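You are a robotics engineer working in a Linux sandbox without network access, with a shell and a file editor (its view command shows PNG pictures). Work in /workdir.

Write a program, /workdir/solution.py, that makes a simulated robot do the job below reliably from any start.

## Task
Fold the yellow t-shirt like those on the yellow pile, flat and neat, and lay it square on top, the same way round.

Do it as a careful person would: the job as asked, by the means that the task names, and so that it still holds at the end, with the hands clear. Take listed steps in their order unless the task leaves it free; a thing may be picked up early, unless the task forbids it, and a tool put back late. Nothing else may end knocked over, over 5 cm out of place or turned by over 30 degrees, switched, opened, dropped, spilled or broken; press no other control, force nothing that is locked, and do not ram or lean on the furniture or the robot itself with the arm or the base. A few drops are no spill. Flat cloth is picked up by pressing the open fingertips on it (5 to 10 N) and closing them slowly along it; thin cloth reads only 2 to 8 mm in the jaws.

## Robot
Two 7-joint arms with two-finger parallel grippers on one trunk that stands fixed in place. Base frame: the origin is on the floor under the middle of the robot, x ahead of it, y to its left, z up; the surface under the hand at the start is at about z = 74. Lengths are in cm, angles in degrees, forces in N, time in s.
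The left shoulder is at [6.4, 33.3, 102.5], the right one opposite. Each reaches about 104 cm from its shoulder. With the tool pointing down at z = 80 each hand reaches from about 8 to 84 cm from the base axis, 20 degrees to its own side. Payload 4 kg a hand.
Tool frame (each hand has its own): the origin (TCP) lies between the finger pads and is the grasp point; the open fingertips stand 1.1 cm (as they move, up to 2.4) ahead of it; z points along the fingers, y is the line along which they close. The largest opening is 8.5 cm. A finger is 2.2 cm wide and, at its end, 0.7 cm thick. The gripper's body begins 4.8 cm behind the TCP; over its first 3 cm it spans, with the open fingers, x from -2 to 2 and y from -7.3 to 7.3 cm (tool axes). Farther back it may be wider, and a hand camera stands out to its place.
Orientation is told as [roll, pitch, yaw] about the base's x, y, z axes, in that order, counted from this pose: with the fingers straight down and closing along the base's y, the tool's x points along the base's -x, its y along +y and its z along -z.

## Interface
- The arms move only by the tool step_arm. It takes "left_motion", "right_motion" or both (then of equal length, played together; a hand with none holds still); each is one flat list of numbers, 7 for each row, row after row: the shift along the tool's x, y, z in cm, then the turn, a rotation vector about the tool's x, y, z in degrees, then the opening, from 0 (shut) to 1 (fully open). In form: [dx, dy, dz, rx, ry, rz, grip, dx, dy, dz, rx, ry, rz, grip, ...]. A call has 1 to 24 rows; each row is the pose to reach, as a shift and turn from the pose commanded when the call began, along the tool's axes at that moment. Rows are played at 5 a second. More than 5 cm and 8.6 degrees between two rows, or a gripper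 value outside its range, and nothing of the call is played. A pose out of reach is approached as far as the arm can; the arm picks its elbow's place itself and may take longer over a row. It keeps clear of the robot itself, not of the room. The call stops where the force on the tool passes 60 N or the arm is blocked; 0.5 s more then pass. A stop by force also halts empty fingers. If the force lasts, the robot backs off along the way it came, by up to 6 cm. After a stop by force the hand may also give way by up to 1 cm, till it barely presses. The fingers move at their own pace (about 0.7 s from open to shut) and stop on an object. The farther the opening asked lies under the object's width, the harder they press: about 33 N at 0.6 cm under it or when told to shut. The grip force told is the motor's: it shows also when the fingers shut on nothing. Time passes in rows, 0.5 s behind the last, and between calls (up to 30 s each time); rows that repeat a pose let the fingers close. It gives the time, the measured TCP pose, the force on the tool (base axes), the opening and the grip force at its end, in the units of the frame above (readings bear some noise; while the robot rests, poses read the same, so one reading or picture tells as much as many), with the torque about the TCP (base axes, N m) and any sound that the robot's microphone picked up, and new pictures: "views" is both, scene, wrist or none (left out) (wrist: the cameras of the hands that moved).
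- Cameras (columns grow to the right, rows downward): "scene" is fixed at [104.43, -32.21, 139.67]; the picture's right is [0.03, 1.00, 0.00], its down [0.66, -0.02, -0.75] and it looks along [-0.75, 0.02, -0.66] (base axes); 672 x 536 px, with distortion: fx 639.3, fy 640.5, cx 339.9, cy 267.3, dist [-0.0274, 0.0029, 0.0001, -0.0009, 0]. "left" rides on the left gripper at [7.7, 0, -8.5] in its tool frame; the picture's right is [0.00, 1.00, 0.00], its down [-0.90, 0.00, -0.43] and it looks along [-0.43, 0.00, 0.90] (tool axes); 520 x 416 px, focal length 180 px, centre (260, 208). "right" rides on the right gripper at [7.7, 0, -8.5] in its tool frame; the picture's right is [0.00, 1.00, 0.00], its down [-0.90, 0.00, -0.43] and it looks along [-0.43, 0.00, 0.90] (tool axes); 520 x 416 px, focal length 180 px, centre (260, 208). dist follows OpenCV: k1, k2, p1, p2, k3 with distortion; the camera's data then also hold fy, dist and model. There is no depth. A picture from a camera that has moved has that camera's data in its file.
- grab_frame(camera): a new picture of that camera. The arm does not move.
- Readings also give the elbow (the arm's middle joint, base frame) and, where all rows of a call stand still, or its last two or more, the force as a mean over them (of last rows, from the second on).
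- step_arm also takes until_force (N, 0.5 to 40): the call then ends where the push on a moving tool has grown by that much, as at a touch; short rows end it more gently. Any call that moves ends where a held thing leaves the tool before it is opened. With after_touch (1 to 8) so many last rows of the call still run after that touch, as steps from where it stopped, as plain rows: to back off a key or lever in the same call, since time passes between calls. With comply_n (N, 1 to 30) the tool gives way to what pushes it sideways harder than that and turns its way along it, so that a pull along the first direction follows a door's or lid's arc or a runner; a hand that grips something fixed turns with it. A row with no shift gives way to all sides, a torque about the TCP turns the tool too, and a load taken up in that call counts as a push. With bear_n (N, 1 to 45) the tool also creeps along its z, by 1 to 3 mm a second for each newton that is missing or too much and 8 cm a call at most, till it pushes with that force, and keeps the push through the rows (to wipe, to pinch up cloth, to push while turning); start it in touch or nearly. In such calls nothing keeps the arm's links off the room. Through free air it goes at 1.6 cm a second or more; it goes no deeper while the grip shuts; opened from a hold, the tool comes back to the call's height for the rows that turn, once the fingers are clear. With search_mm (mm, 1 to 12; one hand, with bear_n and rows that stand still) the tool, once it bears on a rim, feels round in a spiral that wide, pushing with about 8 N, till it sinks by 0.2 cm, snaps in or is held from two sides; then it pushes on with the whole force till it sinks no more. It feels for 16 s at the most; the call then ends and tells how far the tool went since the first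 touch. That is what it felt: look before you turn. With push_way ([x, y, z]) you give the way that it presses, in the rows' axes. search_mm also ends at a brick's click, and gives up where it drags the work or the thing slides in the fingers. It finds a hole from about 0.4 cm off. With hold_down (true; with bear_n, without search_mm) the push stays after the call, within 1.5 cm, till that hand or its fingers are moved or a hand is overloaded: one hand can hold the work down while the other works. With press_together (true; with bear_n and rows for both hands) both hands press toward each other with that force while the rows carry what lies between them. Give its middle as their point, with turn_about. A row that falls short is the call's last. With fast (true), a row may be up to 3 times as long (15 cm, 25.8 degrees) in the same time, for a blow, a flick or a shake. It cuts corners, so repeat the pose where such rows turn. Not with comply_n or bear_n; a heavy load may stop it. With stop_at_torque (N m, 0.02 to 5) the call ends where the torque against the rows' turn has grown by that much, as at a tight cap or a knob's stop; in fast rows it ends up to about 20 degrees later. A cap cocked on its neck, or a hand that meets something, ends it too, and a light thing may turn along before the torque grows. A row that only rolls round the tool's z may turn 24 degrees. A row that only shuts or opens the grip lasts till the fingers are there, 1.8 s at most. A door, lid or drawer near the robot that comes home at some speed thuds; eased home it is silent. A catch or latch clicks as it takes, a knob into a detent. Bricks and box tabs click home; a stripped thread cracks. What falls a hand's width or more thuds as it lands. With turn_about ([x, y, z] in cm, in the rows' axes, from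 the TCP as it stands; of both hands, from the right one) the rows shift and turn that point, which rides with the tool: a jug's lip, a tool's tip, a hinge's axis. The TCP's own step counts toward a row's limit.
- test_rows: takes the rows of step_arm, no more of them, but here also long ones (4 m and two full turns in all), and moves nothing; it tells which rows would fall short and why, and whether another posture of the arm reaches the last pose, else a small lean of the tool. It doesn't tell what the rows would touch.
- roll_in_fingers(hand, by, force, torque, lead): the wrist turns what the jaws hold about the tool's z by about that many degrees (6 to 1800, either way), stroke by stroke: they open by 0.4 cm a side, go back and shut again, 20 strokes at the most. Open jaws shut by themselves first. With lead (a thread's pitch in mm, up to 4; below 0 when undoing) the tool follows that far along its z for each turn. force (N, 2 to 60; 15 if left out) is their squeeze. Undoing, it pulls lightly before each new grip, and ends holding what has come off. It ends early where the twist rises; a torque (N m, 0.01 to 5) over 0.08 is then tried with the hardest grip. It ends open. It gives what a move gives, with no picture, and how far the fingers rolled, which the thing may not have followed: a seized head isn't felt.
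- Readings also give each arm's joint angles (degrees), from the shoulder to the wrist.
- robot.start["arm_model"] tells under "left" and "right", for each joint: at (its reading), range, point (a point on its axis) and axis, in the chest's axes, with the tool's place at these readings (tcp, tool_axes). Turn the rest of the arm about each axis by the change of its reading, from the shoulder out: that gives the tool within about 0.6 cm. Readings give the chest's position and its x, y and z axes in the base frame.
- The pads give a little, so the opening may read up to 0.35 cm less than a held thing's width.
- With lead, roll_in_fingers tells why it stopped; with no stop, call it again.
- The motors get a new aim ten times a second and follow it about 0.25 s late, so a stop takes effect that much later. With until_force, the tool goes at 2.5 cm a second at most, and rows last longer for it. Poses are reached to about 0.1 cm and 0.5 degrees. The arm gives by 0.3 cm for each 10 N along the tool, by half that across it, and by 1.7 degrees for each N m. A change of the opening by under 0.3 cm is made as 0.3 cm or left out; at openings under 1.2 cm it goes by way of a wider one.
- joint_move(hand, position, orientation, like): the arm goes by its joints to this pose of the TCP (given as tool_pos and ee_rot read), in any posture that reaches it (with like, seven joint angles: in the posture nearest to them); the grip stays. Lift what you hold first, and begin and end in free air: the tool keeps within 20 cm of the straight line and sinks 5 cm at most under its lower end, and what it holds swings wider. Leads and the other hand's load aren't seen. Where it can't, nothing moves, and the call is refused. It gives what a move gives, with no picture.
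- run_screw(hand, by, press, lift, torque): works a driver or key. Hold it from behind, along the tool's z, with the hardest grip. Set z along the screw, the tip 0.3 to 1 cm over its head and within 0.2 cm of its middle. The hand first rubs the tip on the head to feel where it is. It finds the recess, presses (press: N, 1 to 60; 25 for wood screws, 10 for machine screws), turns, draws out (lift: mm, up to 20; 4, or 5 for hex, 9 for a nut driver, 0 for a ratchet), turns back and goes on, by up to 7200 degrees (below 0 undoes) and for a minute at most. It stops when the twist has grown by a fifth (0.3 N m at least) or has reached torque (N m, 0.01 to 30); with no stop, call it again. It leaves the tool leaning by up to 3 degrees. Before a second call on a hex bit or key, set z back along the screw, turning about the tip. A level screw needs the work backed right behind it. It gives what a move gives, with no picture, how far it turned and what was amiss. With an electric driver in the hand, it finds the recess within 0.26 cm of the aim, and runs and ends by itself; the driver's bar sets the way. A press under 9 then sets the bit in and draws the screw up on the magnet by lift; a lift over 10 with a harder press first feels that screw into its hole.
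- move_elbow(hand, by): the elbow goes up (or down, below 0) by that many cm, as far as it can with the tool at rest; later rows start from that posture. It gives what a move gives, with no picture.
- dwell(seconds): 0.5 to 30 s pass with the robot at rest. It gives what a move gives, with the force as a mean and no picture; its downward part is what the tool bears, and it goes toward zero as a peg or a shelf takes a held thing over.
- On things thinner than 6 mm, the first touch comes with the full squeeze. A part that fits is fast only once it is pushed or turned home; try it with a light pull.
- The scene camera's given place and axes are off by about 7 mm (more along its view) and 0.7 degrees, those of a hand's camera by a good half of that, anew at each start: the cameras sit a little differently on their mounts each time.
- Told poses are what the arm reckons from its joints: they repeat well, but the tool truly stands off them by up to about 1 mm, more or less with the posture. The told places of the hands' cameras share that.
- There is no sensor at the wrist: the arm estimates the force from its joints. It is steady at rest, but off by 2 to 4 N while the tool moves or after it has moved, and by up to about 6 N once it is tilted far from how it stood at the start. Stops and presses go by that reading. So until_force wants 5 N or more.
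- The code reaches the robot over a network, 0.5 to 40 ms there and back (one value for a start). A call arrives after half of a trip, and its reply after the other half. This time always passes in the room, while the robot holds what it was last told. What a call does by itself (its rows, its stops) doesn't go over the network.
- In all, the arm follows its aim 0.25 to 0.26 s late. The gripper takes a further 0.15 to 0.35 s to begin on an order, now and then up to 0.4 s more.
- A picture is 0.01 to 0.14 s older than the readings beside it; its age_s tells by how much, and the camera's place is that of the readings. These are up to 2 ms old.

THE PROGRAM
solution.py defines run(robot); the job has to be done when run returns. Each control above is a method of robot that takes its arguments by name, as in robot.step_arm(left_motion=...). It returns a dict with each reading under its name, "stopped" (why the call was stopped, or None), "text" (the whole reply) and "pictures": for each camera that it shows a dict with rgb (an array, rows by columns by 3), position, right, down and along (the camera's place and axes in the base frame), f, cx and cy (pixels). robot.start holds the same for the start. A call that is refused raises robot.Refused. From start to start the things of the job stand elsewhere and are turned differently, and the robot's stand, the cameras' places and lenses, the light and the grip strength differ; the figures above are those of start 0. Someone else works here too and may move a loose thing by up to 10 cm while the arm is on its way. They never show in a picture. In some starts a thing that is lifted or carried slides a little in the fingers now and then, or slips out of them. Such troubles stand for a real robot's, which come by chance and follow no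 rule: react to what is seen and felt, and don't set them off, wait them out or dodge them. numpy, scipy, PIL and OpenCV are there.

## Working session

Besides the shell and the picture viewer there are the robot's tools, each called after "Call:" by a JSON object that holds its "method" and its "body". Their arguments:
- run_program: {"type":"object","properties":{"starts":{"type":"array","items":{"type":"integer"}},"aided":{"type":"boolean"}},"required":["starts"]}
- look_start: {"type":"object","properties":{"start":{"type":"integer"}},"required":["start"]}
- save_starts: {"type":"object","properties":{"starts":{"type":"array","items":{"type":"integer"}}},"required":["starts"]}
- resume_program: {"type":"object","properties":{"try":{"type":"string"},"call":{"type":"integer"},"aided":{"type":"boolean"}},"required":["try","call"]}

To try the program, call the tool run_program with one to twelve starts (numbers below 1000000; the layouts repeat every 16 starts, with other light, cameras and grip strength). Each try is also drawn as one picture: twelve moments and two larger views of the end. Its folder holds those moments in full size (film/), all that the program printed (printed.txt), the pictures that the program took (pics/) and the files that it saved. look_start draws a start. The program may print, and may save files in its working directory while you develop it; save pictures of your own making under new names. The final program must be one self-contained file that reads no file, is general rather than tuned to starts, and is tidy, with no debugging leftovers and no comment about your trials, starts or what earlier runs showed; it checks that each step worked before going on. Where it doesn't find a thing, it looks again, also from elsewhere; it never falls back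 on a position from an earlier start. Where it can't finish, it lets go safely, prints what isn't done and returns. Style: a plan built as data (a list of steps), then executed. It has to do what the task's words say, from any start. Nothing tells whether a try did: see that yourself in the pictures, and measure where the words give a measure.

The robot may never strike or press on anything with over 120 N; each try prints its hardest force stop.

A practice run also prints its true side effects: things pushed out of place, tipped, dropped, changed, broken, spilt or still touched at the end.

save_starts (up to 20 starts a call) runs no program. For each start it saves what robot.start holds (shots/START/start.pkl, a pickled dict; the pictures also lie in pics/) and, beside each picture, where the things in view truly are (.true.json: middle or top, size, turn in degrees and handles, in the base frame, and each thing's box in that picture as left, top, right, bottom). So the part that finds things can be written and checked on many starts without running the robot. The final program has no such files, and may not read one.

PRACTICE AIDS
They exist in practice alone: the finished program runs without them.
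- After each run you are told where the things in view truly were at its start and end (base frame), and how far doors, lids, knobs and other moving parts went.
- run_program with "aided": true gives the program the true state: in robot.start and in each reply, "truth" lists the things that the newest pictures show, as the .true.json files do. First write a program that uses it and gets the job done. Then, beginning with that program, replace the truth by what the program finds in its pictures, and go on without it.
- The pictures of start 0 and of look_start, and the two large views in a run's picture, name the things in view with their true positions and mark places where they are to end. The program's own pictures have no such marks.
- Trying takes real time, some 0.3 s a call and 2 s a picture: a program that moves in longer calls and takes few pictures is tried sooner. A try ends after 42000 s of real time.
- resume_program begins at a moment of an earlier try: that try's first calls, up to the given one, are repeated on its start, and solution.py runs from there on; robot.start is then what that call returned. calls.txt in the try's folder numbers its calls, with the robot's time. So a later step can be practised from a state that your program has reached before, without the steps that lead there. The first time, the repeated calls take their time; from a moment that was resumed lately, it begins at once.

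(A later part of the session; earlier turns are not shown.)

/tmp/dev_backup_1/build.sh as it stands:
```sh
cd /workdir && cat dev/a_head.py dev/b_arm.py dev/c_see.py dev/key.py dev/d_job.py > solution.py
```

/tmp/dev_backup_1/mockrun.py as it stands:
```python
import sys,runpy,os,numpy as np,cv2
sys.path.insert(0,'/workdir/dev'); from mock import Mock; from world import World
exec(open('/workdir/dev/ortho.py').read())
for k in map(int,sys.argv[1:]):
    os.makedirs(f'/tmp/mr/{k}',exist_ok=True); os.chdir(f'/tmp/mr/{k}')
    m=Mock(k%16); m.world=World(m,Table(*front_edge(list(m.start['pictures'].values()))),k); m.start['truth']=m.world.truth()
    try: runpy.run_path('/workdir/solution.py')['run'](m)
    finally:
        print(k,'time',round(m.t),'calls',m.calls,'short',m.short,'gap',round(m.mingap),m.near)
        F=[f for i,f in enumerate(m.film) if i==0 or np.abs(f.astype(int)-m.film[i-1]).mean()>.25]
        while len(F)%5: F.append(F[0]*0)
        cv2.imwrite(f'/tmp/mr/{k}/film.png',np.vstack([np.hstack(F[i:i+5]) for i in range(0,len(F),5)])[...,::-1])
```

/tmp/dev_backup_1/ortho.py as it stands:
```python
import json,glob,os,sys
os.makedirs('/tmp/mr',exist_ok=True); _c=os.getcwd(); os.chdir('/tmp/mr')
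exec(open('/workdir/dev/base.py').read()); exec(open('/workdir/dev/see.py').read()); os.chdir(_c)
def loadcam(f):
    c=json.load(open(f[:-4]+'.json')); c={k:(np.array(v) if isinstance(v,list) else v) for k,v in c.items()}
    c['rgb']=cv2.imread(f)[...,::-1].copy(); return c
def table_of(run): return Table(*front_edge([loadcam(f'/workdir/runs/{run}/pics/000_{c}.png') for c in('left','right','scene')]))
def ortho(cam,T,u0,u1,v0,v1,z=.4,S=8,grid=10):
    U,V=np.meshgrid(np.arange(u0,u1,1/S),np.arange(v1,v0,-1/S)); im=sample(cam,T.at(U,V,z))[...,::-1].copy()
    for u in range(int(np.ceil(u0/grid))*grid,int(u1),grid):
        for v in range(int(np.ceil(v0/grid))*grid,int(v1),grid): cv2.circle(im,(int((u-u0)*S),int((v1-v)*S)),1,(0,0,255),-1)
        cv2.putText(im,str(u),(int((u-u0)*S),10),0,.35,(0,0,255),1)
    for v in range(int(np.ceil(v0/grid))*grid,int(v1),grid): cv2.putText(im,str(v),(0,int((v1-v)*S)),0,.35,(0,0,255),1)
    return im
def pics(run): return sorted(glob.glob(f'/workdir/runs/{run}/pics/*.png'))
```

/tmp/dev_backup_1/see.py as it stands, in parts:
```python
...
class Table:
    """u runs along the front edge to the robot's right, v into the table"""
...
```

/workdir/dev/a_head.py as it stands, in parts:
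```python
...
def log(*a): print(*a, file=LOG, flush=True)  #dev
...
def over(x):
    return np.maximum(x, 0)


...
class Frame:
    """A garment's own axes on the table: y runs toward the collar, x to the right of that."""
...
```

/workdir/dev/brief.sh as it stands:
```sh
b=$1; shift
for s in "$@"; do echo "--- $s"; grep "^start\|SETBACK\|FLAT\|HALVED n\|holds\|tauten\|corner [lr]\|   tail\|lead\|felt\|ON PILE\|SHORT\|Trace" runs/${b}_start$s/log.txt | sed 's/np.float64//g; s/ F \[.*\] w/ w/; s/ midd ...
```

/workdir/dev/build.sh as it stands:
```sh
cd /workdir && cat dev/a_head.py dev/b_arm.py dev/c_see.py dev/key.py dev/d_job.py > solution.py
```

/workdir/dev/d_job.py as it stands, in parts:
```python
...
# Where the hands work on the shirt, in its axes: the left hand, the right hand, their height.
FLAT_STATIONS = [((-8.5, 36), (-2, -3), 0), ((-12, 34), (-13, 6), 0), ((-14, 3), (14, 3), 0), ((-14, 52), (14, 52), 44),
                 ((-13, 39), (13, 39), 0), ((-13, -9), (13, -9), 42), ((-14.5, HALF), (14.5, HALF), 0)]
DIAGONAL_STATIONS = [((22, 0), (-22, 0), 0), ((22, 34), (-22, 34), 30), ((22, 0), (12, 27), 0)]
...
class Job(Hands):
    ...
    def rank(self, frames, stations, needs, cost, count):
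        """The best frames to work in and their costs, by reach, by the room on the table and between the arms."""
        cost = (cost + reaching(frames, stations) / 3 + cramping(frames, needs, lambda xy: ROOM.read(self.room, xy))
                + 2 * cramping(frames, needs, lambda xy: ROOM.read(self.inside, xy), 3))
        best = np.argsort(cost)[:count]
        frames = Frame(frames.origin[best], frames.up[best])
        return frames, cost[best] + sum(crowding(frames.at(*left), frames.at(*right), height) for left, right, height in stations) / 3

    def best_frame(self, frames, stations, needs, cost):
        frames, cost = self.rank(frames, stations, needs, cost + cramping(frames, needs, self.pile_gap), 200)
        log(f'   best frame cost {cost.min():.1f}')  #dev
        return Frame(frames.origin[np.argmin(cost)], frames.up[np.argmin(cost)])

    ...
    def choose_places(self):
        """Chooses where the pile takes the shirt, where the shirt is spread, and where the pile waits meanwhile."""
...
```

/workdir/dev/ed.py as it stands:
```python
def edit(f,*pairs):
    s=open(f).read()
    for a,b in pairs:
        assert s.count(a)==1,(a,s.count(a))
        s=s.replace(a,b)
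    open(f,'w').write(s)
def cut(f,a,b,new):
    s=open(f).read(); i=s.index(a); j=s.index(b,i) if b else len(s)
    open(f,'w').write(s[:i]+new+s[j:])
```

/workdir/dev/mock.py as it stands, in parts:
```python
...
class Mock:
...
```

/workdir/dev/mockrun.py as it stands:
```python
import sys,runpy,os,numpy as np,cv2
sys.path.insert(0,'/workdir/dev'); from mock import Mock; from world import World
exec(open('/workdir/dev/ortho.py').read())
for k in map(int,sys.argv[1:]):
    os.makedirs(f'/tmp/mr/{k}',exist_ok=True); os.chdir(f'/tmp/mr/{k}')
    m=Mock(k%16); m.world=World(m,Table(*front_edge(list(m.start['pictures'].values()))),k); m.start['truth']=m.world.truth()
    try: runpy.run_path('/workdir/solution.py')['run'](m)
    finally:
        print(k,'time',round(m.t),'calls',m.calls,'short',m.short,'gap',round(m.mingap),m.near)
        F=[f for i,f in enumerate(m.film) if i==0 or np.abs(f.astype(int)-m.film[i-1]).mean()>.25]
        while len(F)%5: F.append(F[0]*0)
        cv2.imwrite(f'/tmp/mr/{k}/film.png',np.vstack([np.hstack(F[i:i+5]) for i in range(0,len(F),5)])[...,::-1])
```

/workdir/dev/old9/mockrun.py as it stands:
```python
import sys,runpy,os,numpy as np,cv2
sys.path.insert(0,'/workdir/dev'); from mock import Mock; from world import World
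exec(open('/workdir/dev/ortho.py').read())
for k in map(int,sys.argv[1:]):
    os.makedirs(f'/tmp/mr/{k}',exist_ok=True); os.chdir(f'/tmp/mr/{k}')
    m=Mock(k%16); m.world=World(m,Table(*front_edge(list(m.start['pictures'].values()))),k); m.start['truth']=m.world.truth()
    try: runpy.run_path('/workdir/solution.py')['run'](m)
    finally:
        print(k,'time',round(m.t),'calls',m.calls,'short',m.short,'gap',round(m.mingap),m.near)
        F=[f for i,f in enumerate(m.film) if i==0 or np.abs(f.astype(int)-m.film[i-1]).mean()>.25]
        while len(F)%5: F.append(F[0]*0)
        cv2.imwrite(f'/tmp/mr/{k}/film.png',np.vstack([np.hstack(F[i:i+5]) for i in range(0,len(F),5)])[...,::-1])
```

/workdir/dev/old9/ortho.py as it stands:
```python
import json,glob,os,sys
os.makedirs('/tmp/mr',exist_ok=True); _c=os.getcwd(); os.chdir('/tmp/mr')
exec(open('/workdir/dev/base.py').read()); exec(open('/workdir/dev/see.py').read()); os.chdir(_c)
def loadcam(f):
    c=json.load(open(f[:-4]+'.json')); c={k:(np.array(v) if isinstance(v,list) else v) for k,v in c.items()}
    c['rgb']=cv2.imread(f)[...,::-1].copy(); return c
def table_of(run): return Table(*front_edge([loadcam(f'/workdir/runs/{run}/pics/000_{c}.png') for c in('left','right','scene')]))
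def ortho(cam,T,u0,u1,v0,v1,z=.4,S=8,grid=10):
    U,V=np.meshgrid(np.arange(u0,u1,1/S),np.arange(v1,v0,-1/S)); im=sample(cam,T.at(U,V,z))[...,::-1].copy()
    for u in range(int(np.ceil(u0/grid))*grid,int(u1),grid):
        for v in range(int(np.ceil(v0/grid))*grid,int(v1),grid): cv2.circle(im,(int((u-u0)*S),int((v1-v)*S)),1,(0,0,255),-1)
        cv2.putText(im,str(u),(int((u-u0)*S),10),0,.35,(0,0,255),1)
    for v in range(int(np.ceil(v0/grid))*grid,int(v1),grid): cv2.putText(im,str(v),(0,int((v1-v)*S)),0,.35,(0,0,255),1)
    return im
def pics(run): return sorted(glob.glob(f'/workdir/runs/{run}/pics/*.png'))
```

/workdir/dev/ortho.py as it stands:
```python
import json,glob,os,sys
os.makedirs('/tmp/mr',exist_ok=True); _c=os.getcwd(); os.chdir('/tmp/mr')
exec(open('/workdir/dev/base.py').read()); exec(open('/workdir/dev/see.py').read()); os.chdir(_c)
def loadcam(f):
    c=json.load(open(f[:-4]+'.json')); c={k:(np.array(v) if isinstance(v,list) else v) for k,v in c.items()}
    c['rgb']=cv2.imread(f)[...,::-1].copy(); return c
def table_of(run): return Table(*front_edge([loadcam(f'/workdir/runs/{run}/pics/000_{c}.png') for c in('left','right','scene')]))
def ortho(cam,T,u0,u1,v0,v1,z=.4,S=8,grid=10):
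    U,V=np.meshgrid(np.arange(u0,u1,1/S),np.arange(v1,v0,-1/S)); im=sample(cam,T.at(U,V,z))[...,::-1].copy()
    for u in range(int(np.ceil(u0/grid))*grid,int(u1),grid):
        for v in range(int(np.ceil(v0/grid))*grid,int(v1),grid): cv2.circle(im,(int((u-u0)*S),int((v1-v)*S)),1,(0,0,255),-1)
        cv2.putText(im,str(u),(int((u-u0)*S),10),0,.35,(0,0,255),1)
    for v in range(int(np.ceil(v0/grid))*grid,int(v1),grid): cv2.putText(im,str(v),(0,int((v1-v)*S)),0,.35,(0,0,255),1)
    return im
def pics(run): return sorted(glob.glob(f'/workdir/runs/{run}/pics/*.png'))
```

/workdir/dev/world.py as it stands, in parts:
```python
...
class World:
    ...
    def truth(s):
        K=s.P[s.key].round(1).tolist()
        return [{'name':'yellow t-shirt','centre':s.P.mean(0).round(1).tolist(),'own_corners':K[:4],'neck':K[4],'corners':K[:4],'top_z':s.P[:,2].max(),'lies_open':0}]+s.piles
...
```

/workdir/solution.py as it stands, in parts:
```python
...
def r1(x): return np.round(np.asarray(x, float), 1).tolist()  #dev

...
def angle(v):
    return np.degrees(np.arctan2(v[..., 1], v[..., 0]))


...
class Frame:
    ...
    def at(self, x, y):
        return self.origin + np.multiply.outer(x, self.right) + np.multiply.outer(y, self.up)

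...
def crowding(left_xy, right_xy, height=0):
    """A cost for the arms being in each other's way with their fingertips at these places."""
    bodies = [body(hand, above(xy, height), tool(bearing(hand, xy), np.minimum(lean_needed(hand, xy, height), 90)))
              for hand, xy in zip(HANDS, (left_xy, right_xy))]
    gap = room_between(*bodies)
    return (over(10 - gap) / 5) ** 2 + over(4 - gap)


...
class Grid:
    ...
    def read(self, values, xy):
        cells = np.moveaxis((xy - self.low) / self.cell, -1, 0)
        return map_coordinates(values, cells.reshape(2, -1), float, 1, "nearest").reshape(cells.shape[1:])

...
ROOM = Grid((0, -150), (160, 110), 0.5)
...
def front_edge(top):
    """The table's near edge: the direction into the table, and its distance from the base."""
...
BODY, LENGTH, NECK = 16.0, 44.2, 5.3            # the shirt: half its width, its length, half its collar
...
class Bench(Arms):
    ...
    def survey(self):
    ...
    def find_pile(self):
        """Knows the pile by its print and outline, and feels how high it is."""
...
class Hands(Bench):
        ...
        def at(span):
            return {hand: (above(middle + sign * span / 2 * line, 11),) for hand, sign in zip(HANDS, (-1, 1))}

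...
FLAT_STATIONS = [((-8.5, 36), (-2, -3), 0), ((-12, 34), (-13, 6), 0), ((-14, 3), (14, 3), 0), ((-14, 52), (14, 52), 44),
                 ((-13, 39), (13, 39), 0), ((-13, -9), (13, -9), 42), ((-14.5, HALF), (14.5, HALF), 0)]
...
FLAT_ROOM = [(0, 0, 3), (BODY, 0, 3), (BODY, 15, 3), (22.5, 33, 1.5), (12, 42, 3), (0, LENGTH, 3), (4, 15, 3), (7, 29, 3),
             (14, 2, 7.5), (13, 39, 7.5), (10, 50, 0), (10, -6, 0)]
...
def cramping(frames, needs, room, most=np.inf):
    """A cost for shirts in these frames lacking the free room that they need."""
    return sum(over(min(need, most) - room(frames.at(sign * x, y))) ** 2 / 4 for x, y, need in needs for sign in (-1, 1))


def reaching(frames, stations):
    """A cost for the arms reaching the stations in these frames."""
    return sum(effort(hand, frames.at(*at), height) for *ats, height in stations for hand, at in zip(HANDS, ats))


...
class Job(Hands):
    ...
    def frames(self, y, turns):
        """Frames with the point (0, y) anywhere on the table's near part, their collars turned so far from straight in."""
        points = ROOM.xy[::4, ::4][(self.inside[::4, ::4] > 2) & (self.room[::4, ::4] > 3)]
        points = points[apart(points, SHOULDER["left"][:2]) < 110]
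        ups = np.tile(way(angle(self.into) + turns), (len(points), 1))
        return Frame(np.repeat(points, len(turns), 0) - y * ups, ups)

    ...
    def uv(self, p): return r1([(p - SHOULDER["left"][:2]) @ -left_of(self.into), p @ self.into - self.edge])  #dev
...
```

```bash
cd /workdir; cat > dev/places.py <<'E'
import sys,runpy,os,numpy as np,cv2,pickle
sys.path.insert(0,'/workdir/dev'); from mock import Mock; from world import World
exec(open('/workdir/dev/ortho.py').read())
os.makedirs('/tmp/pl',exist_ok=True); os.chdir('/tmp/pl')
def job_of(k):
    ns={'__name__':'sol'}; exec(open('/workdir/solution.py').read(),ns)
    m=Mock(k%16); m.world=World(m,Table(*front_edge(list(m.start['pictures'].values()))),k); m.start['truth']=m.world.truth()
    job=ns['Job'](m); f=f'/tmp/pl/{k}.pkl'; F=ns['Frame']
    if os.path.exists(f):
        for a,v in pickle.load(open(f,'rb')).items(): setattr(job,a,F(v[0],v[1]) if isinstance(v,tuple) and len(v)==3 and isinstance(v[2],str) else v)
    else:
        ns['variants'](m); job.survey(); job.find_pile()
        pickle.dump({a:((v.origin,v.up,'F') if isinstance(v,F) else v) for a,v in vars(job).items() if a not in('robot','view','state')},open(f,'wb'))
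    return ns,job
E
cat > /tmp/t.py <<'E'
exec(open('/workdir/dev/places.py').read())
for k in (8,10,15):
    ns,job=job_of(k); globals().update({a:b for a,b in ns.items() if not a.startswith('__')})
    print(k,'into',angle(job.into),'edge',job.edge,'pile',job.uv(job.pile.origin))
    for turn in range(-15,151,15):
        fr=job.frames(LENGTH/2,np.array([turn]))
        rc=reaching(fr,FLAT_STATIONS)/3; cr=cramping(fr,FLAT_ROOM,lambda xy:ROOM.read(job.room,xy))+2*cramping(fr,FLAT_ROOM,lambda xy:ROOM.read(job.inside,xy),3)
        cw=np.array([crowding(fr.at(*l),fr.at(*r),h) for l,r,h in FLAT_STATIONS])
        tot=rc+cr+cw.sum(0)/3; i=np.argmin(tot)
        print(turn,job.uv(fr.at(0,22)[i]),'tot',round(tot[i],1),'reach',round(rc[i],1),'cramp',round(cr[i],1),'crowd',r1(cw[:,i]))
E
python3 /tmp/t.py
```

```text
8 into 0.5 edge 51.1223252308731 pile [55.5, 19.9]
-15 [7.7, 23.0] tot 49.8 reach 2.9 cramp 43.4 crowd [10.1, 0.3, 0.0, 0.0, 0.0, 0.0, 0.0]
0 [35.7, 24.8] tot 18.3 reach 2.4 cramp 10.6 crowd [0.4, 15.4, 0.0, 0.0, 0.0, 0.0, 0.0]
15 [45.8, 28.7] tot 41.0 reach 40.1 cramp 0.5 crowd [0.0, 1.2, 0.0, 0.0, 0.0, 0.0, 0.0]
30 [51.8, 28.6] tot 40.9 reach 39.7 cramp 1.2 crowd [0.0, 0.0, 0.0, 0.0, 0.0, 0.0, 0.0]
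45 [51.8, 28.6] tot 40.8 reach 40.0 cramp 0.7 crowd [0.0, 0.0, 0.0, 0.0, 0.0, 0.1, 0.0]
60 [53.8, 24.7] tot 7.9 reach 1.3 cramp 5.8 crowd [0.0, 0.0, 0.1, 0.0, 0.7, 1.3, 0.2]
75 [53.8, 24.7] tot 4.0 reach 1.1 cramp 0.1 crowd [0.0, 0.0, 0.3, 0.1, 3.0, 1.6, 3.2]
90 [51.8, 26.7] tot 10.5 reach 2.0 cramp 0.0 crowd [0.0, 0.0, 0.5, 3.0, 9.5, 3.6, 8.9]
105 [33.8, 26.9] tot 22.9 reach 3.6 cramp 0.0 crowd [0.0, 0.0, 10.7, 3.2, 13.7, 15.1, 15.2]
120 [29.8, 25.0] tot 33.1 reach 3.8 cramp 1.2 crowd [0.0, 0.0, 18.3, 12.7, 16.4, 18.4, 18.4]
135 [41.8, 24.9] tot 75.6 reach 42.6 cramp 2.3 crowd [0.0, 0.0, 9.7, 20.9, 20.8, 19.8, 20.6]
150 [39.7, 20.9] tot 135.2 reach 41.7 cramp 57.6 crowd [0.2, 0.5, 15.2, 17.2, 27.3, 19.8, 27.6]Traceback (most recent call last):
  File "/tmp/t.py", line 3, in <module>
    ns,job=job_of(k); globals().update({a:b for a,b in ns.items() if not a.startswith('__')})
           ~~~~~~^^^
  File "<string>", line 7, in job_of
  File "<string>", line 557, in front_edge
  File "<string>", line 514, in outline
AttributeError: 'list' object has no attribute 'astype'
```

```bash
cd /workdir; ls runs | tr '\n' ' '; grep -h "PLACES" runs/01[0-2]_start*/log.txt | cut -c1-170
```

```text
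002_start10 003_start10 003_start11 003_start2 003_start3 004_start1 004_start10 004_start11 004_start12 004_start13 004_start14 004_start2 004_start3 004_start4 004_start7 004_start8 004_start9 005_start0 005_start1 005_start10 005_start13 005_start15 005_start2 005_start3 005_start4 005_start5 005_start6 005_start8 005_start9 006_start1 006_start10 006_start11 006_start12 006_start13 006_start14 006_start2 006_start3 006_start4 006_start5 006_start7 006_start8 007_start1 008_start2 009_start16 009_start17 009_start18 009_start19 009_start21 009_start22 009_start24 009_start25 009_start26 009_start29 009_start30 009_start31 010_start2 010_start3 010_start5 010_start8 011_start2 011_start3 011_start5 011_start8 012_start34 012_start35 012_start36 012_start37 012_start39 012_start40 012_start41 012_start42 012_start43 012_start44 012_start46 012_start47    PLACES spot [4.5, 23.1] up 80 cost 1.1; pile [45.3, 28.7] up -32 to [41.9, 19.9] own [1.8, -9.3] cost 2.9 lean 36; early 0.0 late 0.6
   PLACES spot [6.1, 22.0] up 80 cost 1.3; pile [42.9, 34.0] up -7 to [43.4, 16.0] own [2.6, -17.8] cost 3.1 lean 26; early 0.0 late 4.5
   PLACES spot [5.0, 22.7] up 85 cost 1.7; pile [51.9, 34.8] up 9 to [52.8, 12.6] own [-2.4, -22.2] cost 4.4 lean 34; early 0.0 late 0.5
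   PLACES spot [5.5, 24.7] up 85 cost 1.7; pile [44.1, 24.3] up 30 to [47.8, 13.4] own [-2.2, -11.2] cost 4.2 lean 32; early 0.0 late 1.1
   PLACES spot [8.1, 22.7] up 85 cost 1.9; pile [48.5, 23.1] up -17 to [46.9, 15.6] own [0.6, -7.6] cost 2.9 lean 38; early 0.1 late 0.5
   PLACES spot [30.5, 25.5] up 0 cost 11.1; pile [54.3, 20.4] up 0 to [62.5, 18.9] own [8.3, -1.6] cost 2.2 lean 12; early 0.0 late 11.1
   PLACES spot [8.1, 22.7] up 85 cost 1.9; pile [58.5, 33.1] up 1 to [44.8, 13.5] own [-14.1, -19.4] cost 4.7 lean 30; early 0.0 late 0.5
   PLACES spot [42.6, 23.0] up 80 cost 4.4; pile [81.4, 17.6] up -14 to [81.4, 17.6] own [0.0, 0.0] cost 1.6 lean 36; early 0.0 late 0.5
   PLACES spot [4.5, 23.1] up 80 cost 1.1; pile [45.2, 28.4] up -27 to [41.9, 17.8] own [1.9, -11.0] cost 2.8 lean 30; early 0.0 late 0.5
   PLACES spot [7.2, 23.2] up 85 cost 1.8; pile [42.1, 30.8] up -4 to [44.0, 14.3] own [3.0, -16.3] cost 3.2 lean 32; early 0.0 late 6.7
   PLACES spot [7.5, 22.7] up 85 cost 1.5; pile [61.0, 23.7] up 29 to [45.5, 12.5] own [-19.0, -2.4] cost 4.0 lean 28; early 4.3 late 0.7
   PLACES spot [3.2, 22.5] up 80 cost 1.3; pile [20.5, 33.7] up -31 to [39.2, 16.6] own [24.9, -4.9] cost 3.7 lean 28; early 0.0 late 61.2
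```

```bash
cd /workdir; sed -i "s/^exec(open('\/workdir\/dev\/ortho.py').read())/_o={}; exec(open('\/workdir\/dev\/ortho.py').read(),_o)/; s/Table(\*front_edge(/_o['Table'](*_o['front_edge'](/" dev/places.py; sed -i 's/(8,10,15)/(10,15)/' /tmp/t.py; python3 /tmp/t.py; bash dev/brief.sh 012 40 42; ls runs/012_start40 | head -40
```

```text
10 into -0.5 edge 50.51828622337016 pile [81.2, 18.3]
-15 [32.4, 29.4] tot 51.1 reach 41.5 cramp 0.0 crowd [12.7, 16.0, 0.0, 0.0, 0.0, 0.0, 0.0]
0 [30.5, 25.4] tot 14.0 reach 2.4 cramp 7.0 crowd [1.1, 13.0, 0.0, 0.0, 0.0, 0.0, 0.0]
15 [58.5, 23.6] tot 35.6 reach 2.4 cramp 33.1 crowd [0.0, 0.3, 0.0, 0.0, 0.0, 0.0, 0.0]
30 [48.5, 29.5] tot 39.8 reach 39.6 cramp 0.1 crowd [0.0, 0.0, 0.0, 0.0, 0.0, 0.0, 0.0]
45 [64.6, 25.7] tot 12.4 reach 1.8 cramp 10.4 crowd [0.0, 0.0, 0.0, 0.0, 0.0, 0.6, 0.0]
60 [62.6, 27.7] tot 2.7 reach 2.0 cramp 0.0 crowd [0.0, 0.0, 0.0, 0.0, 0.6, 1.5, 0.0]
75 [58.6, 25.7] tot 3.4 reach 1.5 cramp 0.0 crowd [0.0, 0.0, 0.1, 0.3, 1.8, 1.3, 2.4]
90 [50.6, 29.6] tot 10.2 reach 2.3 cramp 0.0 crowd [0.0, 0.0, 0.4, 1.4, 9.4, 4.8, 7.7]
105 [30.6, 25.5] tot 21.6 reach 3.0 cramp 0.2 crowd [0.0, 0.0, 13.2, 1.7, 12.0, 12.6, 15.9]
120 [32.6, 27.5] tot 33.2 reach 4.9 cramp 0.0 crowd [0.0, 0.0, 14.7, 15.1, 17.2, 19.8, 18.0]
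135 [28.6, 23.5] tot 51.2 reach 4.8 cramp 9.5 crowd [0.0, 0.0, 21.3, 22.6, 29.5, 21.2, 16.2]
150 [40.6, 21.6] tot 120.1 reach 41.7 cramp 43.9 crowd [0.3, 0.5, 11.5, 17.4, 27.2, 19.6, 27.0]
15 into -44.5 edge 50.259924682450716 pile [20.0, 34.6]
-15 [5.9, 23.4] tot 271.2 reach 229.2 cramp 36.8 crowd [11.9, 3.7, 0.0, 0.0, 0.0, 0.1, 0.0]
0 [18.7, 27.5] tot 235.3 reach 229.2 cramp 0.2 crowd [5.0, 12.5, 0.0, 0.0, 0.0, 0.0, 0.0]
15 [31.5, 28.8] tot 230.2 reach 228.9 cramp 0.3 crowd [0.0, 2.9, 0.0, 0.0, 0.0, 0.0, 0.0]
30 [14.5, 20.5] tot 155.0 reach 43.4 cramp 110.0 crowd [0.0, 4.9, 0.0, 0.0, 0.0, 0.0, 0.0]
45 [13.1, 24.8] tot 61.4 reach 43.1 cramp 17.9 crowd [0.0, 1.1, 0.0, 0.0, 0.0, 0.0, 0.0]
60 [14.6, 26.2] tot 4.0 reach 2.4 cramp 1.4 crowd [0.0, 0.0, 0.0, 0.0, 0.0, 0.4, 0.0]
75 [7.5, 24.8] tot 1.2 reach 0.9 cramp 0.0 crowd [0.0, 0.0, 0.0, 0.0, 0.0, 1.0, 0.0]
90 [0.4, 23.5] tot 1.4 reach 1.0 cramp 0.1 crowd [0.0, 0.0, 0.0, 0.0, 0.0, 0.9, 0.0]
105 [6.1, 26.3] tot 1.7 reach 1.2 cramp 0.0 crowd [0.0, 0.0, 0.1, 0.1, 0.1, 1.2, 0.1]
120 [-6.7, 25.0] tot 4.8 reach 2.2 cramp 1.0 crowd [0.0, 0.0, 0.0, 0.4, 2.3, 1.0, 1.2]
135 [-13.8, 23.7] tot 57.6 reach 41.5 cramp 8.0 crowd [0.0, 0.0, 0.1, 3.0, 9.6, 5.5, 6.2]
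150 [14.6, 29.1] tot 107.3 reach 101.5 cramp 0.0 crowd [0.0, 0.0, 0.0, 10.0, 5.5, 1.1, 0.8]
--- 40
start 8 {'again': False, 'redo': True, 'more': 1.2, 'near': 1.9, 'stop': 375}
   lead neck False
   tail 36.5 False
   tauten 35.1 -> 46.3 taut True w 0.31 0.27
   corner right True [10.5, 22.6] 25.7 effort 0.0
   tauten 23.6 -> 28.7 taut True w 0.31 0.31
[60] t=142.5 FLAT top 0.77 max 2.2 low 1.05 wrinkles 0.21 area 1299 print 76 at [0.3, 26.1] turn -2
   holds [('shoulder', (0.3), [[-13.0, 36.1], [13.5, 37.7]]), ('hem', (0.0), [[-13.8, 2.5], [12.1, 4.7]])]
   tauten 23.6 -> 32.3 taut True w 0.37 0.31
[72] t=175.2 FLAT top 0.32 max 1.0 low 0.76 wrinkles 0.12 area 1419 print 84 at [0.2, 26.8] turn -3
   tauten 26.9 -> 29.9 taut True w 0.37 0.31
[86] t=204.2 HALVED near 20.9 far [41.1, 42.2, 42.7, 40.5] sides [15.8, 16.2] crooked 0.06 wrinkles 0.07 print 88
[92] t=207.9 HALVED near 20.8 far [40.9, 42.0, 42.7, 40.3] sides [15.8, 16.2] crooked 0.08 wrinkles 0.10 print 89
   SETBACK stopped in row 8 (left hand): the held thing left the tool
   tail 26.7 True
   tail 45.3 True
   tail 45.1 False
   tauten 43.6 -> 49.0 taut False w 0.37 0.37
   corner right False [-0.8, 31.4] 40.3 effort 0.0
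   tauten 38.1 -> 46.1 taut True w 0.37 0.0
   SETBACK the cloth has slipped from the fingers
   tail 46.1 False
   tauten 44.3 -> 48.9 taut False w 0.37 0.41
   corner right False [-0.5, 31.2] 40.0 effort 0.0
   tauten 37.6 -> 46.8 taut True w 0.0 0.48
   SETBACK the cloth has slipped from the fingers
--- 42
start 10 {'again': True, 'redo': False, 'more': 0, 'near': 1.3, 'stop': 375}
   lead neck False
   tail 40.8 True
   tail 43.2 False
   tauten 41.2 -> 48.6 taut False w 0.24 0.44
   corner left False [3.8, 16.9] 32.8 effort 0.0
   tauten 31.6 -> 38.9 taut True w 0.48 0.44
[58] t=123.6 FLAT top 1.20 max 2.4 low 1.31 wrinkles 0.16 area 1194 print 0 at [0.9, 21.4] turn -79
   holds [('hem', (31.4), [[11.2, 2.0], [-12.9, 2.8]]), ('sleeve', (50.7), [[20.3, 30.5], [-9.6, 32.8]])]
   SETBACK the shirt does not come to lie flat
   lead sleeve True
   tail 29.7 False
   tauten 27.9 -> 39.6 taut False w 0.48 0.48
   corner left False [-0.8, 22.7] 29.6 effort 0.0
   tauten 27.3 -> 36.2 taut True w 0.2 0.48
[98] t=217.9 FLAT top 4.17 max 9.3 low 10.23 wrinkles 0.48 area 604 print 0 at [-1.1, 26.8] turn -8
   SETBACK the shirt does not lie open
   lead shoulder True
   tail 43.1 True
   tail 45.0 False
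   tauten 43.4 -> 48.9 taut False w 0.41 0.41
   corner left False [4.6, 25.1] 38.4 effort 0.0
   tauten 37.6 -> 45.0 taut True w 0.31 0.48
[149] t=332.5 FLAT top 1.27 max 3.7 low 6.96 wrinkles 0.20 area 1006 print 0 at [-1.0, 26.0] turn 3
   SETBACK the shirt does not lie open
   lead shoulder True
   tail 42.1 True
   tail 40.6 False
calls.txt
film
film.png
log.txt
map.png
pics
printed.txt
solution.py
v010_pile.png
v021_pile.png
v023_tip.png
v033_tail.png
v046_corner.png
v060_flat.png
v072_flat.png
v086_halved.png
v089_pile.png
v092_halved.png
v110_tail.png
v121_tail.png
v132_tail.png
v146_corner.png
v160_tail.png
v174_corner.png
```

```bash
cd /workdir; python3 - <<'E'
exec(open('dev/ed.py').read())
edit('dev/d_job.py',
('''        best = np.argsort(cost)[:count]
        frames = Frame(frames.origin[best], frames.up[best])
        return frames, cost[best] + sum(crowding(frames.at(*left), frames.at(*right), height) for left, right, height in stations) / 3
''','''        best = np.argsort(cost)[:6 * count]
        frames, cost = Frame(frames.origin[best], frames.up[best]), cost[best]
        crowds = np.array([crowding(frames.at(*left), frames.at(*right), height) for left, right, height in stations])
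        cost = cost + (crowds / 3 + 2 * over(crowds - 2)).sum(0)
        best = np.argsort(cost)[:count]
        return Frame(frames.origin[best], frames.up[best]), cost[best]
'''),
('''((-8.5, 36), (-2, -3), 0), ((-12, 34), (-13, 6), 0), ((-14, 3), (14, 3), 0), ((-14, 52), (14, 52), 44),
                 ((-13, 39)''','''((-8.5, 36), (-2, -3), 0), ((-14, 1), (14, 1), 0), ((-14, 52), (14, 52), 44),
                 ((-13, 39)'''),
("frames, cost = self.rank(frames, stations, needs, cost + cramping(frames, needs, self.pile_gap), 200)\n        log(f'   best frame cost {cost.min():.1f}')  #dev\n        return Frame(frames.origin[np.argmin(cost)], frames.up[np.argmin(cost)])",
 "frames, cost = self.rank(frames, stations, needs, cost + cramping(frames, needs, self.pile_gap), 50)\n        log(f'   best frame cost {cost.min():.1f}')  #dev\n        return Frame(frames.origin[0], frames.up[0])"))
E
bash dev/build.sh; cat > /tmp/t.py <<'E'
exec(open('/workdir/dev/places.py').read())
import time
for k in map(int,sys.argv[1:]):
    ns,job=job_of(k); ns['log']=lambda *a:print(k,*a)
    t=time.process_time(); job.choose_places(); sp=job.spot
    print('     ',round(time.process_time()-t,1),'s crowd',[round(float(ns['crowding'](sp.at(*l),sp.at(*r),h)),1) for l,r,h in ns['FLAT_STATIONS']])
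E
(OMP_NUM_THREADS=1 python3 /tmp/t.py 0 1 2 3 4 5 6 7 > /tmp/o1 2>&1 & OMP_NUM_THREADS=1 python3 /tmp/t.py 8 9 10 11 12 13 14 15 > /tmp/o2 2>&1; wait); cat /tmp/o1 /tmp/o2
```

```text
0    PLACES spot [-0.4, 23.0] up 80 cost 1.3 1.3; pile [36.9, 20.1] up -18 waits [36.9, 20.1] parks [37.7, 18.8] own [1.1, -0.9]
      0.8 s crowd [0.0, 0.0, 0.0, 0.0, 0.7, 0.0]
1    PLACES spot [6.1, 22.7] up 80 cost 1.1 4.0; pile [49.6, 30.7] up -10 waits [48.5, 30.9] parks [31.4, 14.1] own [-15.0, -19.7]
      0.7 s crowd [0.0, 0.0, 0.0, 0.0, 1.4, 0.0]
2    PLACES spot [7.5, 26.0] up 85 cost 1.4 3.1; pile [47.6, 27.1] up -33 waits [47.0, 25.6] parks [38.4, 14.4] own [-0.6, -15.6]
      0.7 s crowd [0.0, 0.0, 0.0, 0.0, 1.2, 0.0]
3    PLACES spot [3.2, 22.7] up 80 cost 1.2 4.1; pile [43.3, 35.3] up -6 waits [42.8, 33.7] parks [31.4, 14.0] own [-9.5, -22.5]
      0.8 s crowd [0.0, 0.0, 0.0, 0.0, 1.1, 0.0]
4    PLACES spot [5.8, 22.8] up 80 cost 1.7 4.9; pile [51.8, 34.9] up 8 waits [50.9, 34.5] parks [27.0, 15.9] own [-27.1, -15.5]
      0.8 s crowd [0.0, 0.0, 0.0, 0.0, 1.4, 0.0]
5    PLACES spot [5.8, 26.0] up 85 cost 1.9 4.0; pile [45.8, 23.9] up 27 waits [45.3, 23.5] parks [28.5, 12.1] own [-20.9, -2.6]
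      0.8 s crowd [0.0, 0.0, 0.0, 0.0, 1.2, 0.0]
6    PLACES spot [-3.0, 24.7] up 90 cost 1.8 3.5; pile [35.4, 29.2] up 10 waits [36.6, 29.6] parks [23.8, 25.6] own [-12.1, -1.5]
      0.8 s crowd [0.0, 0.0, 0.0, 0.0, 0.7, 0.0]
7    PLACES spot [3.3, 23.2] up 85 cost 1.8 4.3; pile [49.2, 23.8] up -18 waits [48.4, 22.9] parks [34.2, 14.5] own [-11.5, -13.4]
      0.7 s crowd [0.0, 0.0, 0.0, 0.0, 0.8, 0.0]
8    PLACES spot [33.7, 24.8] up 0 cost 13.0 16.9; pile [55.5, 19.9] up -1 waits [65.7, 18.6] parks [37.6, 16.8] own [-17.7, -3.5]
      0.8 s crowd [0.6, 0.0, 0.0, 0.0, 0.0, 0.0]
9    PLACES spot [5.8, 22.6] up 80 cost 1.7 5.1; pile [57.3, 34.6] up 1 waits [56.5, 34.4] parks [28.4, 14.3] own [-29.4, -19.6]
      0.7 s crowd [0.0, 0.0, 0.0, 0.0, 1.4, 0.0]
10    PLACES spot [50.6, 25.6] up 65 cost 3.3 7.2; pile [81.2, 18.3] up -15 waits [88.6, 16.0] parks [58.5, 19.7] own [-22.3, -4.3]
      0.7 s crowd [0.0, 0.4, 0.0, 1.1, 1.6, 0.7]
11    PLACES spot [5.3, 23.4] up 80 cost 1.0 2.9; pile [46.3, 28.9] up -29 waits [46.2, 27.6] parks [34.9, 13.5] own [-2.5, -19.0]
      0.8 s crowd [0.0, 0.0, 0.0, 0.0, 1.2, 0.0]
12    PLACES spot [4.7, 22.8] up 85 cost 1.6 4.4; pile [43.9, 30.8] up -6 waits [42.8, 29.5] parks [30.0, 14.1] own [-12.2, -18.0]
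      1.0 s crowd [0.0, 0.0, 0.0, 0.0, 1.0, 0.0]
13    PLACES spot [3.8, 22.3] up 80 cost 0.9 3.9; pile [44.8, 34.1] up 4 waits [43.3, 33.7] parks [25.0, 15.3] own [-21.1, -17.4]
      0.8 s crowd [0.0, 0.0, 0.0, 0.0, 1.2, 0.0]
14    PLACES spot [6.7, 24.5] up 85 cost 2.0 4.5; pile [60.2, 22.9] up 28 waits [58.9, 23.0] parks [30.6, 11.7] own [-31.4, 4.2]
      0.7 s crowd [0.0, 0.0, 0.0, 0.0, 1.4, 0.0]
15    PLACES spot [-1.0, 22.1] up 80 cost 1.2 6.3; pile [20.0, 34.6] up -32 waits [37.1, 20.4] parks [13.0, 16.3] own [3.6, -19.2]
      0.8 s crowd [0.0, 0.0, 0.0, 0.0, 0.5, 0.0]
```

```bash
cd /workdir; (OMP_NUM_THREADS=1 python3 dev/mockrun.py 8 15 > /tmp/o1 2>&1 & OMP_NUM_THREADS=1 python3 dev/mockrun.py 10 6 > /tmp/o2 2>&1; wait); cat /tmp/o1 /tmp/o2; grep -v "truth" /tmp/mr/15/log.txt | sed -n '/== fold the shirt in half/,$p' | cut -c1-190
```

```text
  MOCK: joint_move left
The shirt lies folded on the pile.
8 time 258 calls 179 short 0 gap 14 {}
The shirt lies folded on the pile.
15 time 282 calls 200 short 0 gap 17 {}
  MOCK: joint_move left
The shirt lies folded on the pile.
10 time 260 calls 179 short 0 gap 15 {}
The shirt lies folded on the pile.
6 time 222 calls 168 short 0 gap 17 {}
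== fold the shirt in half t=152.5 call 101
   best frame cost 18.3
   HALVED at [-13.8, 26.5] up 45
   pinch left at [65.7, -16.7, 74.5] head -43 lean 12 shift 0.3 touch (-0.42, np.float64(11.3)) F 0 15.1 width 0.46 t=158.5
   pinch right at [81.9, -39.7, 74.5] head -43 lean 12 shift 0.3 touch (-0.43, np.float64(11.4)) F 0 15.3 width 0.46 t=158.5
   F [0, 0, 0] [0, 0, 0] w 0.46 0.46 span 30.1
   F [0, 0, 0] [0, 0, 0] w 0.46 0.46 span 30.1
[108] laid, turn -36 t=165.6 
    l: [74.2, -9.1, 75.6] head -79 lean 26 roll 0 F[0, 0, 0] w0.46 q[17, 78, -32, 29, 10, 61, 55] 
    r: [74.4, -39.1, 75.1] head -79 lean 0 roll 0 F[0, 0, 0] w0.46 q[-4, 68, 5, 41, -5, 71, -72]
== check the halved shirt t=167.5 call 110
[112] t=169.7 HALVED near 21.2 far [42.2, 42.6, 42.5, 42.2] sides [15.5, 15.8] crooked 0.04 wrinkles 0.00 print 100 collar 0.0
== bring the pile in reach of both hands t=169.7 call 113
   push [-19.0, -3.8] from [31.2, -59.2] roll 0 lean 10
[120] pushed, blocked False t=188.3 
    l: [53.5, 11.6, 106.0] head -24 lean 12 roll 0 F[0, 0, 0] w8.5 q[21, 20, -4, 77, 2, 71, -1] 
    r: [51.1, -50.3, 75.3] head 14 lean 10 roll 0 F[0, 0, 0] w4.5 q[-33, 41, -11, 108, 3, 24, 37]
   push [0.8, -12.2] from [65.4, -62.3] roll 0 lean 0
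[129] pushed, blocked False t=204.7 
    l: [53.5, 11.6, 106.0] head -24 lean 12 roll 0 F[0, 0, 0] w8.5 q[21, 20, -4, 77, 2, 71, -1] 
    r: [61.0, -48.2, 75.3] head -76 lean 0 roll 0 F[0, 0, 0] w4.5 q[-13, 52, 5, 78, -5, 50, -57]
== take the halved shirt t=207.5 call 134
[136] t=209.0 HALVED near 21.0 far [42.0, 42.4, 42.2, 42.1] sides [15.6, 15.9] crooked 0.03 wrinkles 0.00 print 101 collar 0.0
   pinch left at [76.9, -31.2, 75.5] head -23 lean 53 shift 0.7 touch (-0.42, np.float64(4.3)) F 0 11.8 width 0.46 t=215.6
   pinch right at [94.9, -30.8, 75.2] head 1 lean 32 shift 0.0 touch (-0.42, np.float64(3.5)) F 0 10.6 width 0.46 t=215.6
== lay the shirt on the pile with its right side under t=215.6 call 142
   held at [[7.3, 23.2], [7.8, 40.9]] middle 32.5
[146] on pile t=219.3 
    l: [75.2, -22.3, 104.2] head -89 lean 34 roll -30 F[0, 0, 0] w0.46 q[24, 57, -29, 36, 5, 45, 67] 
    r: [79.6, -39.5, 104.2] head -65 lean 17 roll -15 F[0, 0, 0] w0.46 q[3, 46, 11, 38, 1, 75, -64]
[150] on pile t=223.2 
    l: [49.0, -29.0, 83.0] head -97 lean 40 roll 0 F[0, 0, 0] w0.46 q[28, 61, -31, 66, -12, 35, 67] 
    r: [53.5, -46.3, 82.3] head -74 lean 0 roll 0 F[0, 0, 0] w0.46 q[-12, 37, 6, 94, -4, 50, -54]
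[150] laid, turn -75 t=223.2 
    l: [49.0, -29.0, 83.0] head -97 lean 40 roll 0 F[0, 0, 0] w0.46 q[28, 61, -31, 66, -12, 35, 67] 
    r: [53.5, -46.3, 82.3] head -74 lean 0 roll 0 F[0, 0, 0] w0.46 q[-12, 37, 6, 94, -4, 50, -54]
== check the first side fold t=225.1 call 152
== fold the left side under t=226.9 call 155
   pinch left at [62.4, -25.0, 81.4] head -75 lean 30 shift 1.5 touch (0.55, np.float64(8.8)) F 0 13.8 width 0.46 t=233.0
   pinch right at [66.6, -41.5, 80.8] head -76 lean -2 shift 1.5 touch (0.56, np.float64(9.6)) F 0 12.8 width 0.46 t=233.0
   held at [[-5.4, -9.9], [-5.4, 7.2]]
[164] on pile t=235.5 
    l: [49.0, -28.5, 94.0] head -75 lean 40 roll 0 F[0, 0, 0] w0.46 q[36, 43, -20, 76, -9, 27, 35] 
    r: [53.3, -45.0, 94.0] head -76 lean 0 roll 0 F[0, 0, 0] w0.46 q[-10, 28, 6, 85, -3, 67, -58]
[168] on pile t=237.8 
    l: [61.6, -25.2, 83.0] head -75 lean 40 roll 0 F[0, 0, 0] w0.46 q[25, 61, -26, 62, -7, 28, 48] 
    r: [65.8, -41.7, 82.2] head -76 lean 0 roll 0 F[0, 0, 0] w0.46 q[-6, 50, 6, 66, -5, 64, -64]
[168] laid, turn 0 t=237.8 
    l: [61.6, -25.2, 83.0] head -75 lean 40 roll 0 F[0, 0, 0] w0.46 q[25, 61, -26, 62, -7, 28, 48] 
    r: [65.8, -41.7, 82.2] head -76 lean 0 roll 0 F[0, 0, 0] w0.46 q[-6, 50, 6, 66, -5, 64, -64]
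== pat the shirt flat t=239.7 call 170
   felt [1.4, 1.4, 1.0, 1.4]
== check the shirt on the pile t=260.7 call 187
== put the pile back t=261.9 call 190
   push [-3.3, 18.9] from [54.4, -21.7] roll 0 lean 10
[195] pushed, blocked False t=279.3 
    l: [53.5, 11.5, 106.0] head -24 lean 12 roll 0 F[0, 0, 0] w8.5 q[25, 19, 1, 77, -1, 71, 1] 
    r: [63.0, -41.6, 75.3] head -75 lean 10 roll 0 F[0, 0, 0] w4.5 q[5, 51, 15, 82, -3, 44, -69]
END 282.4 []
```

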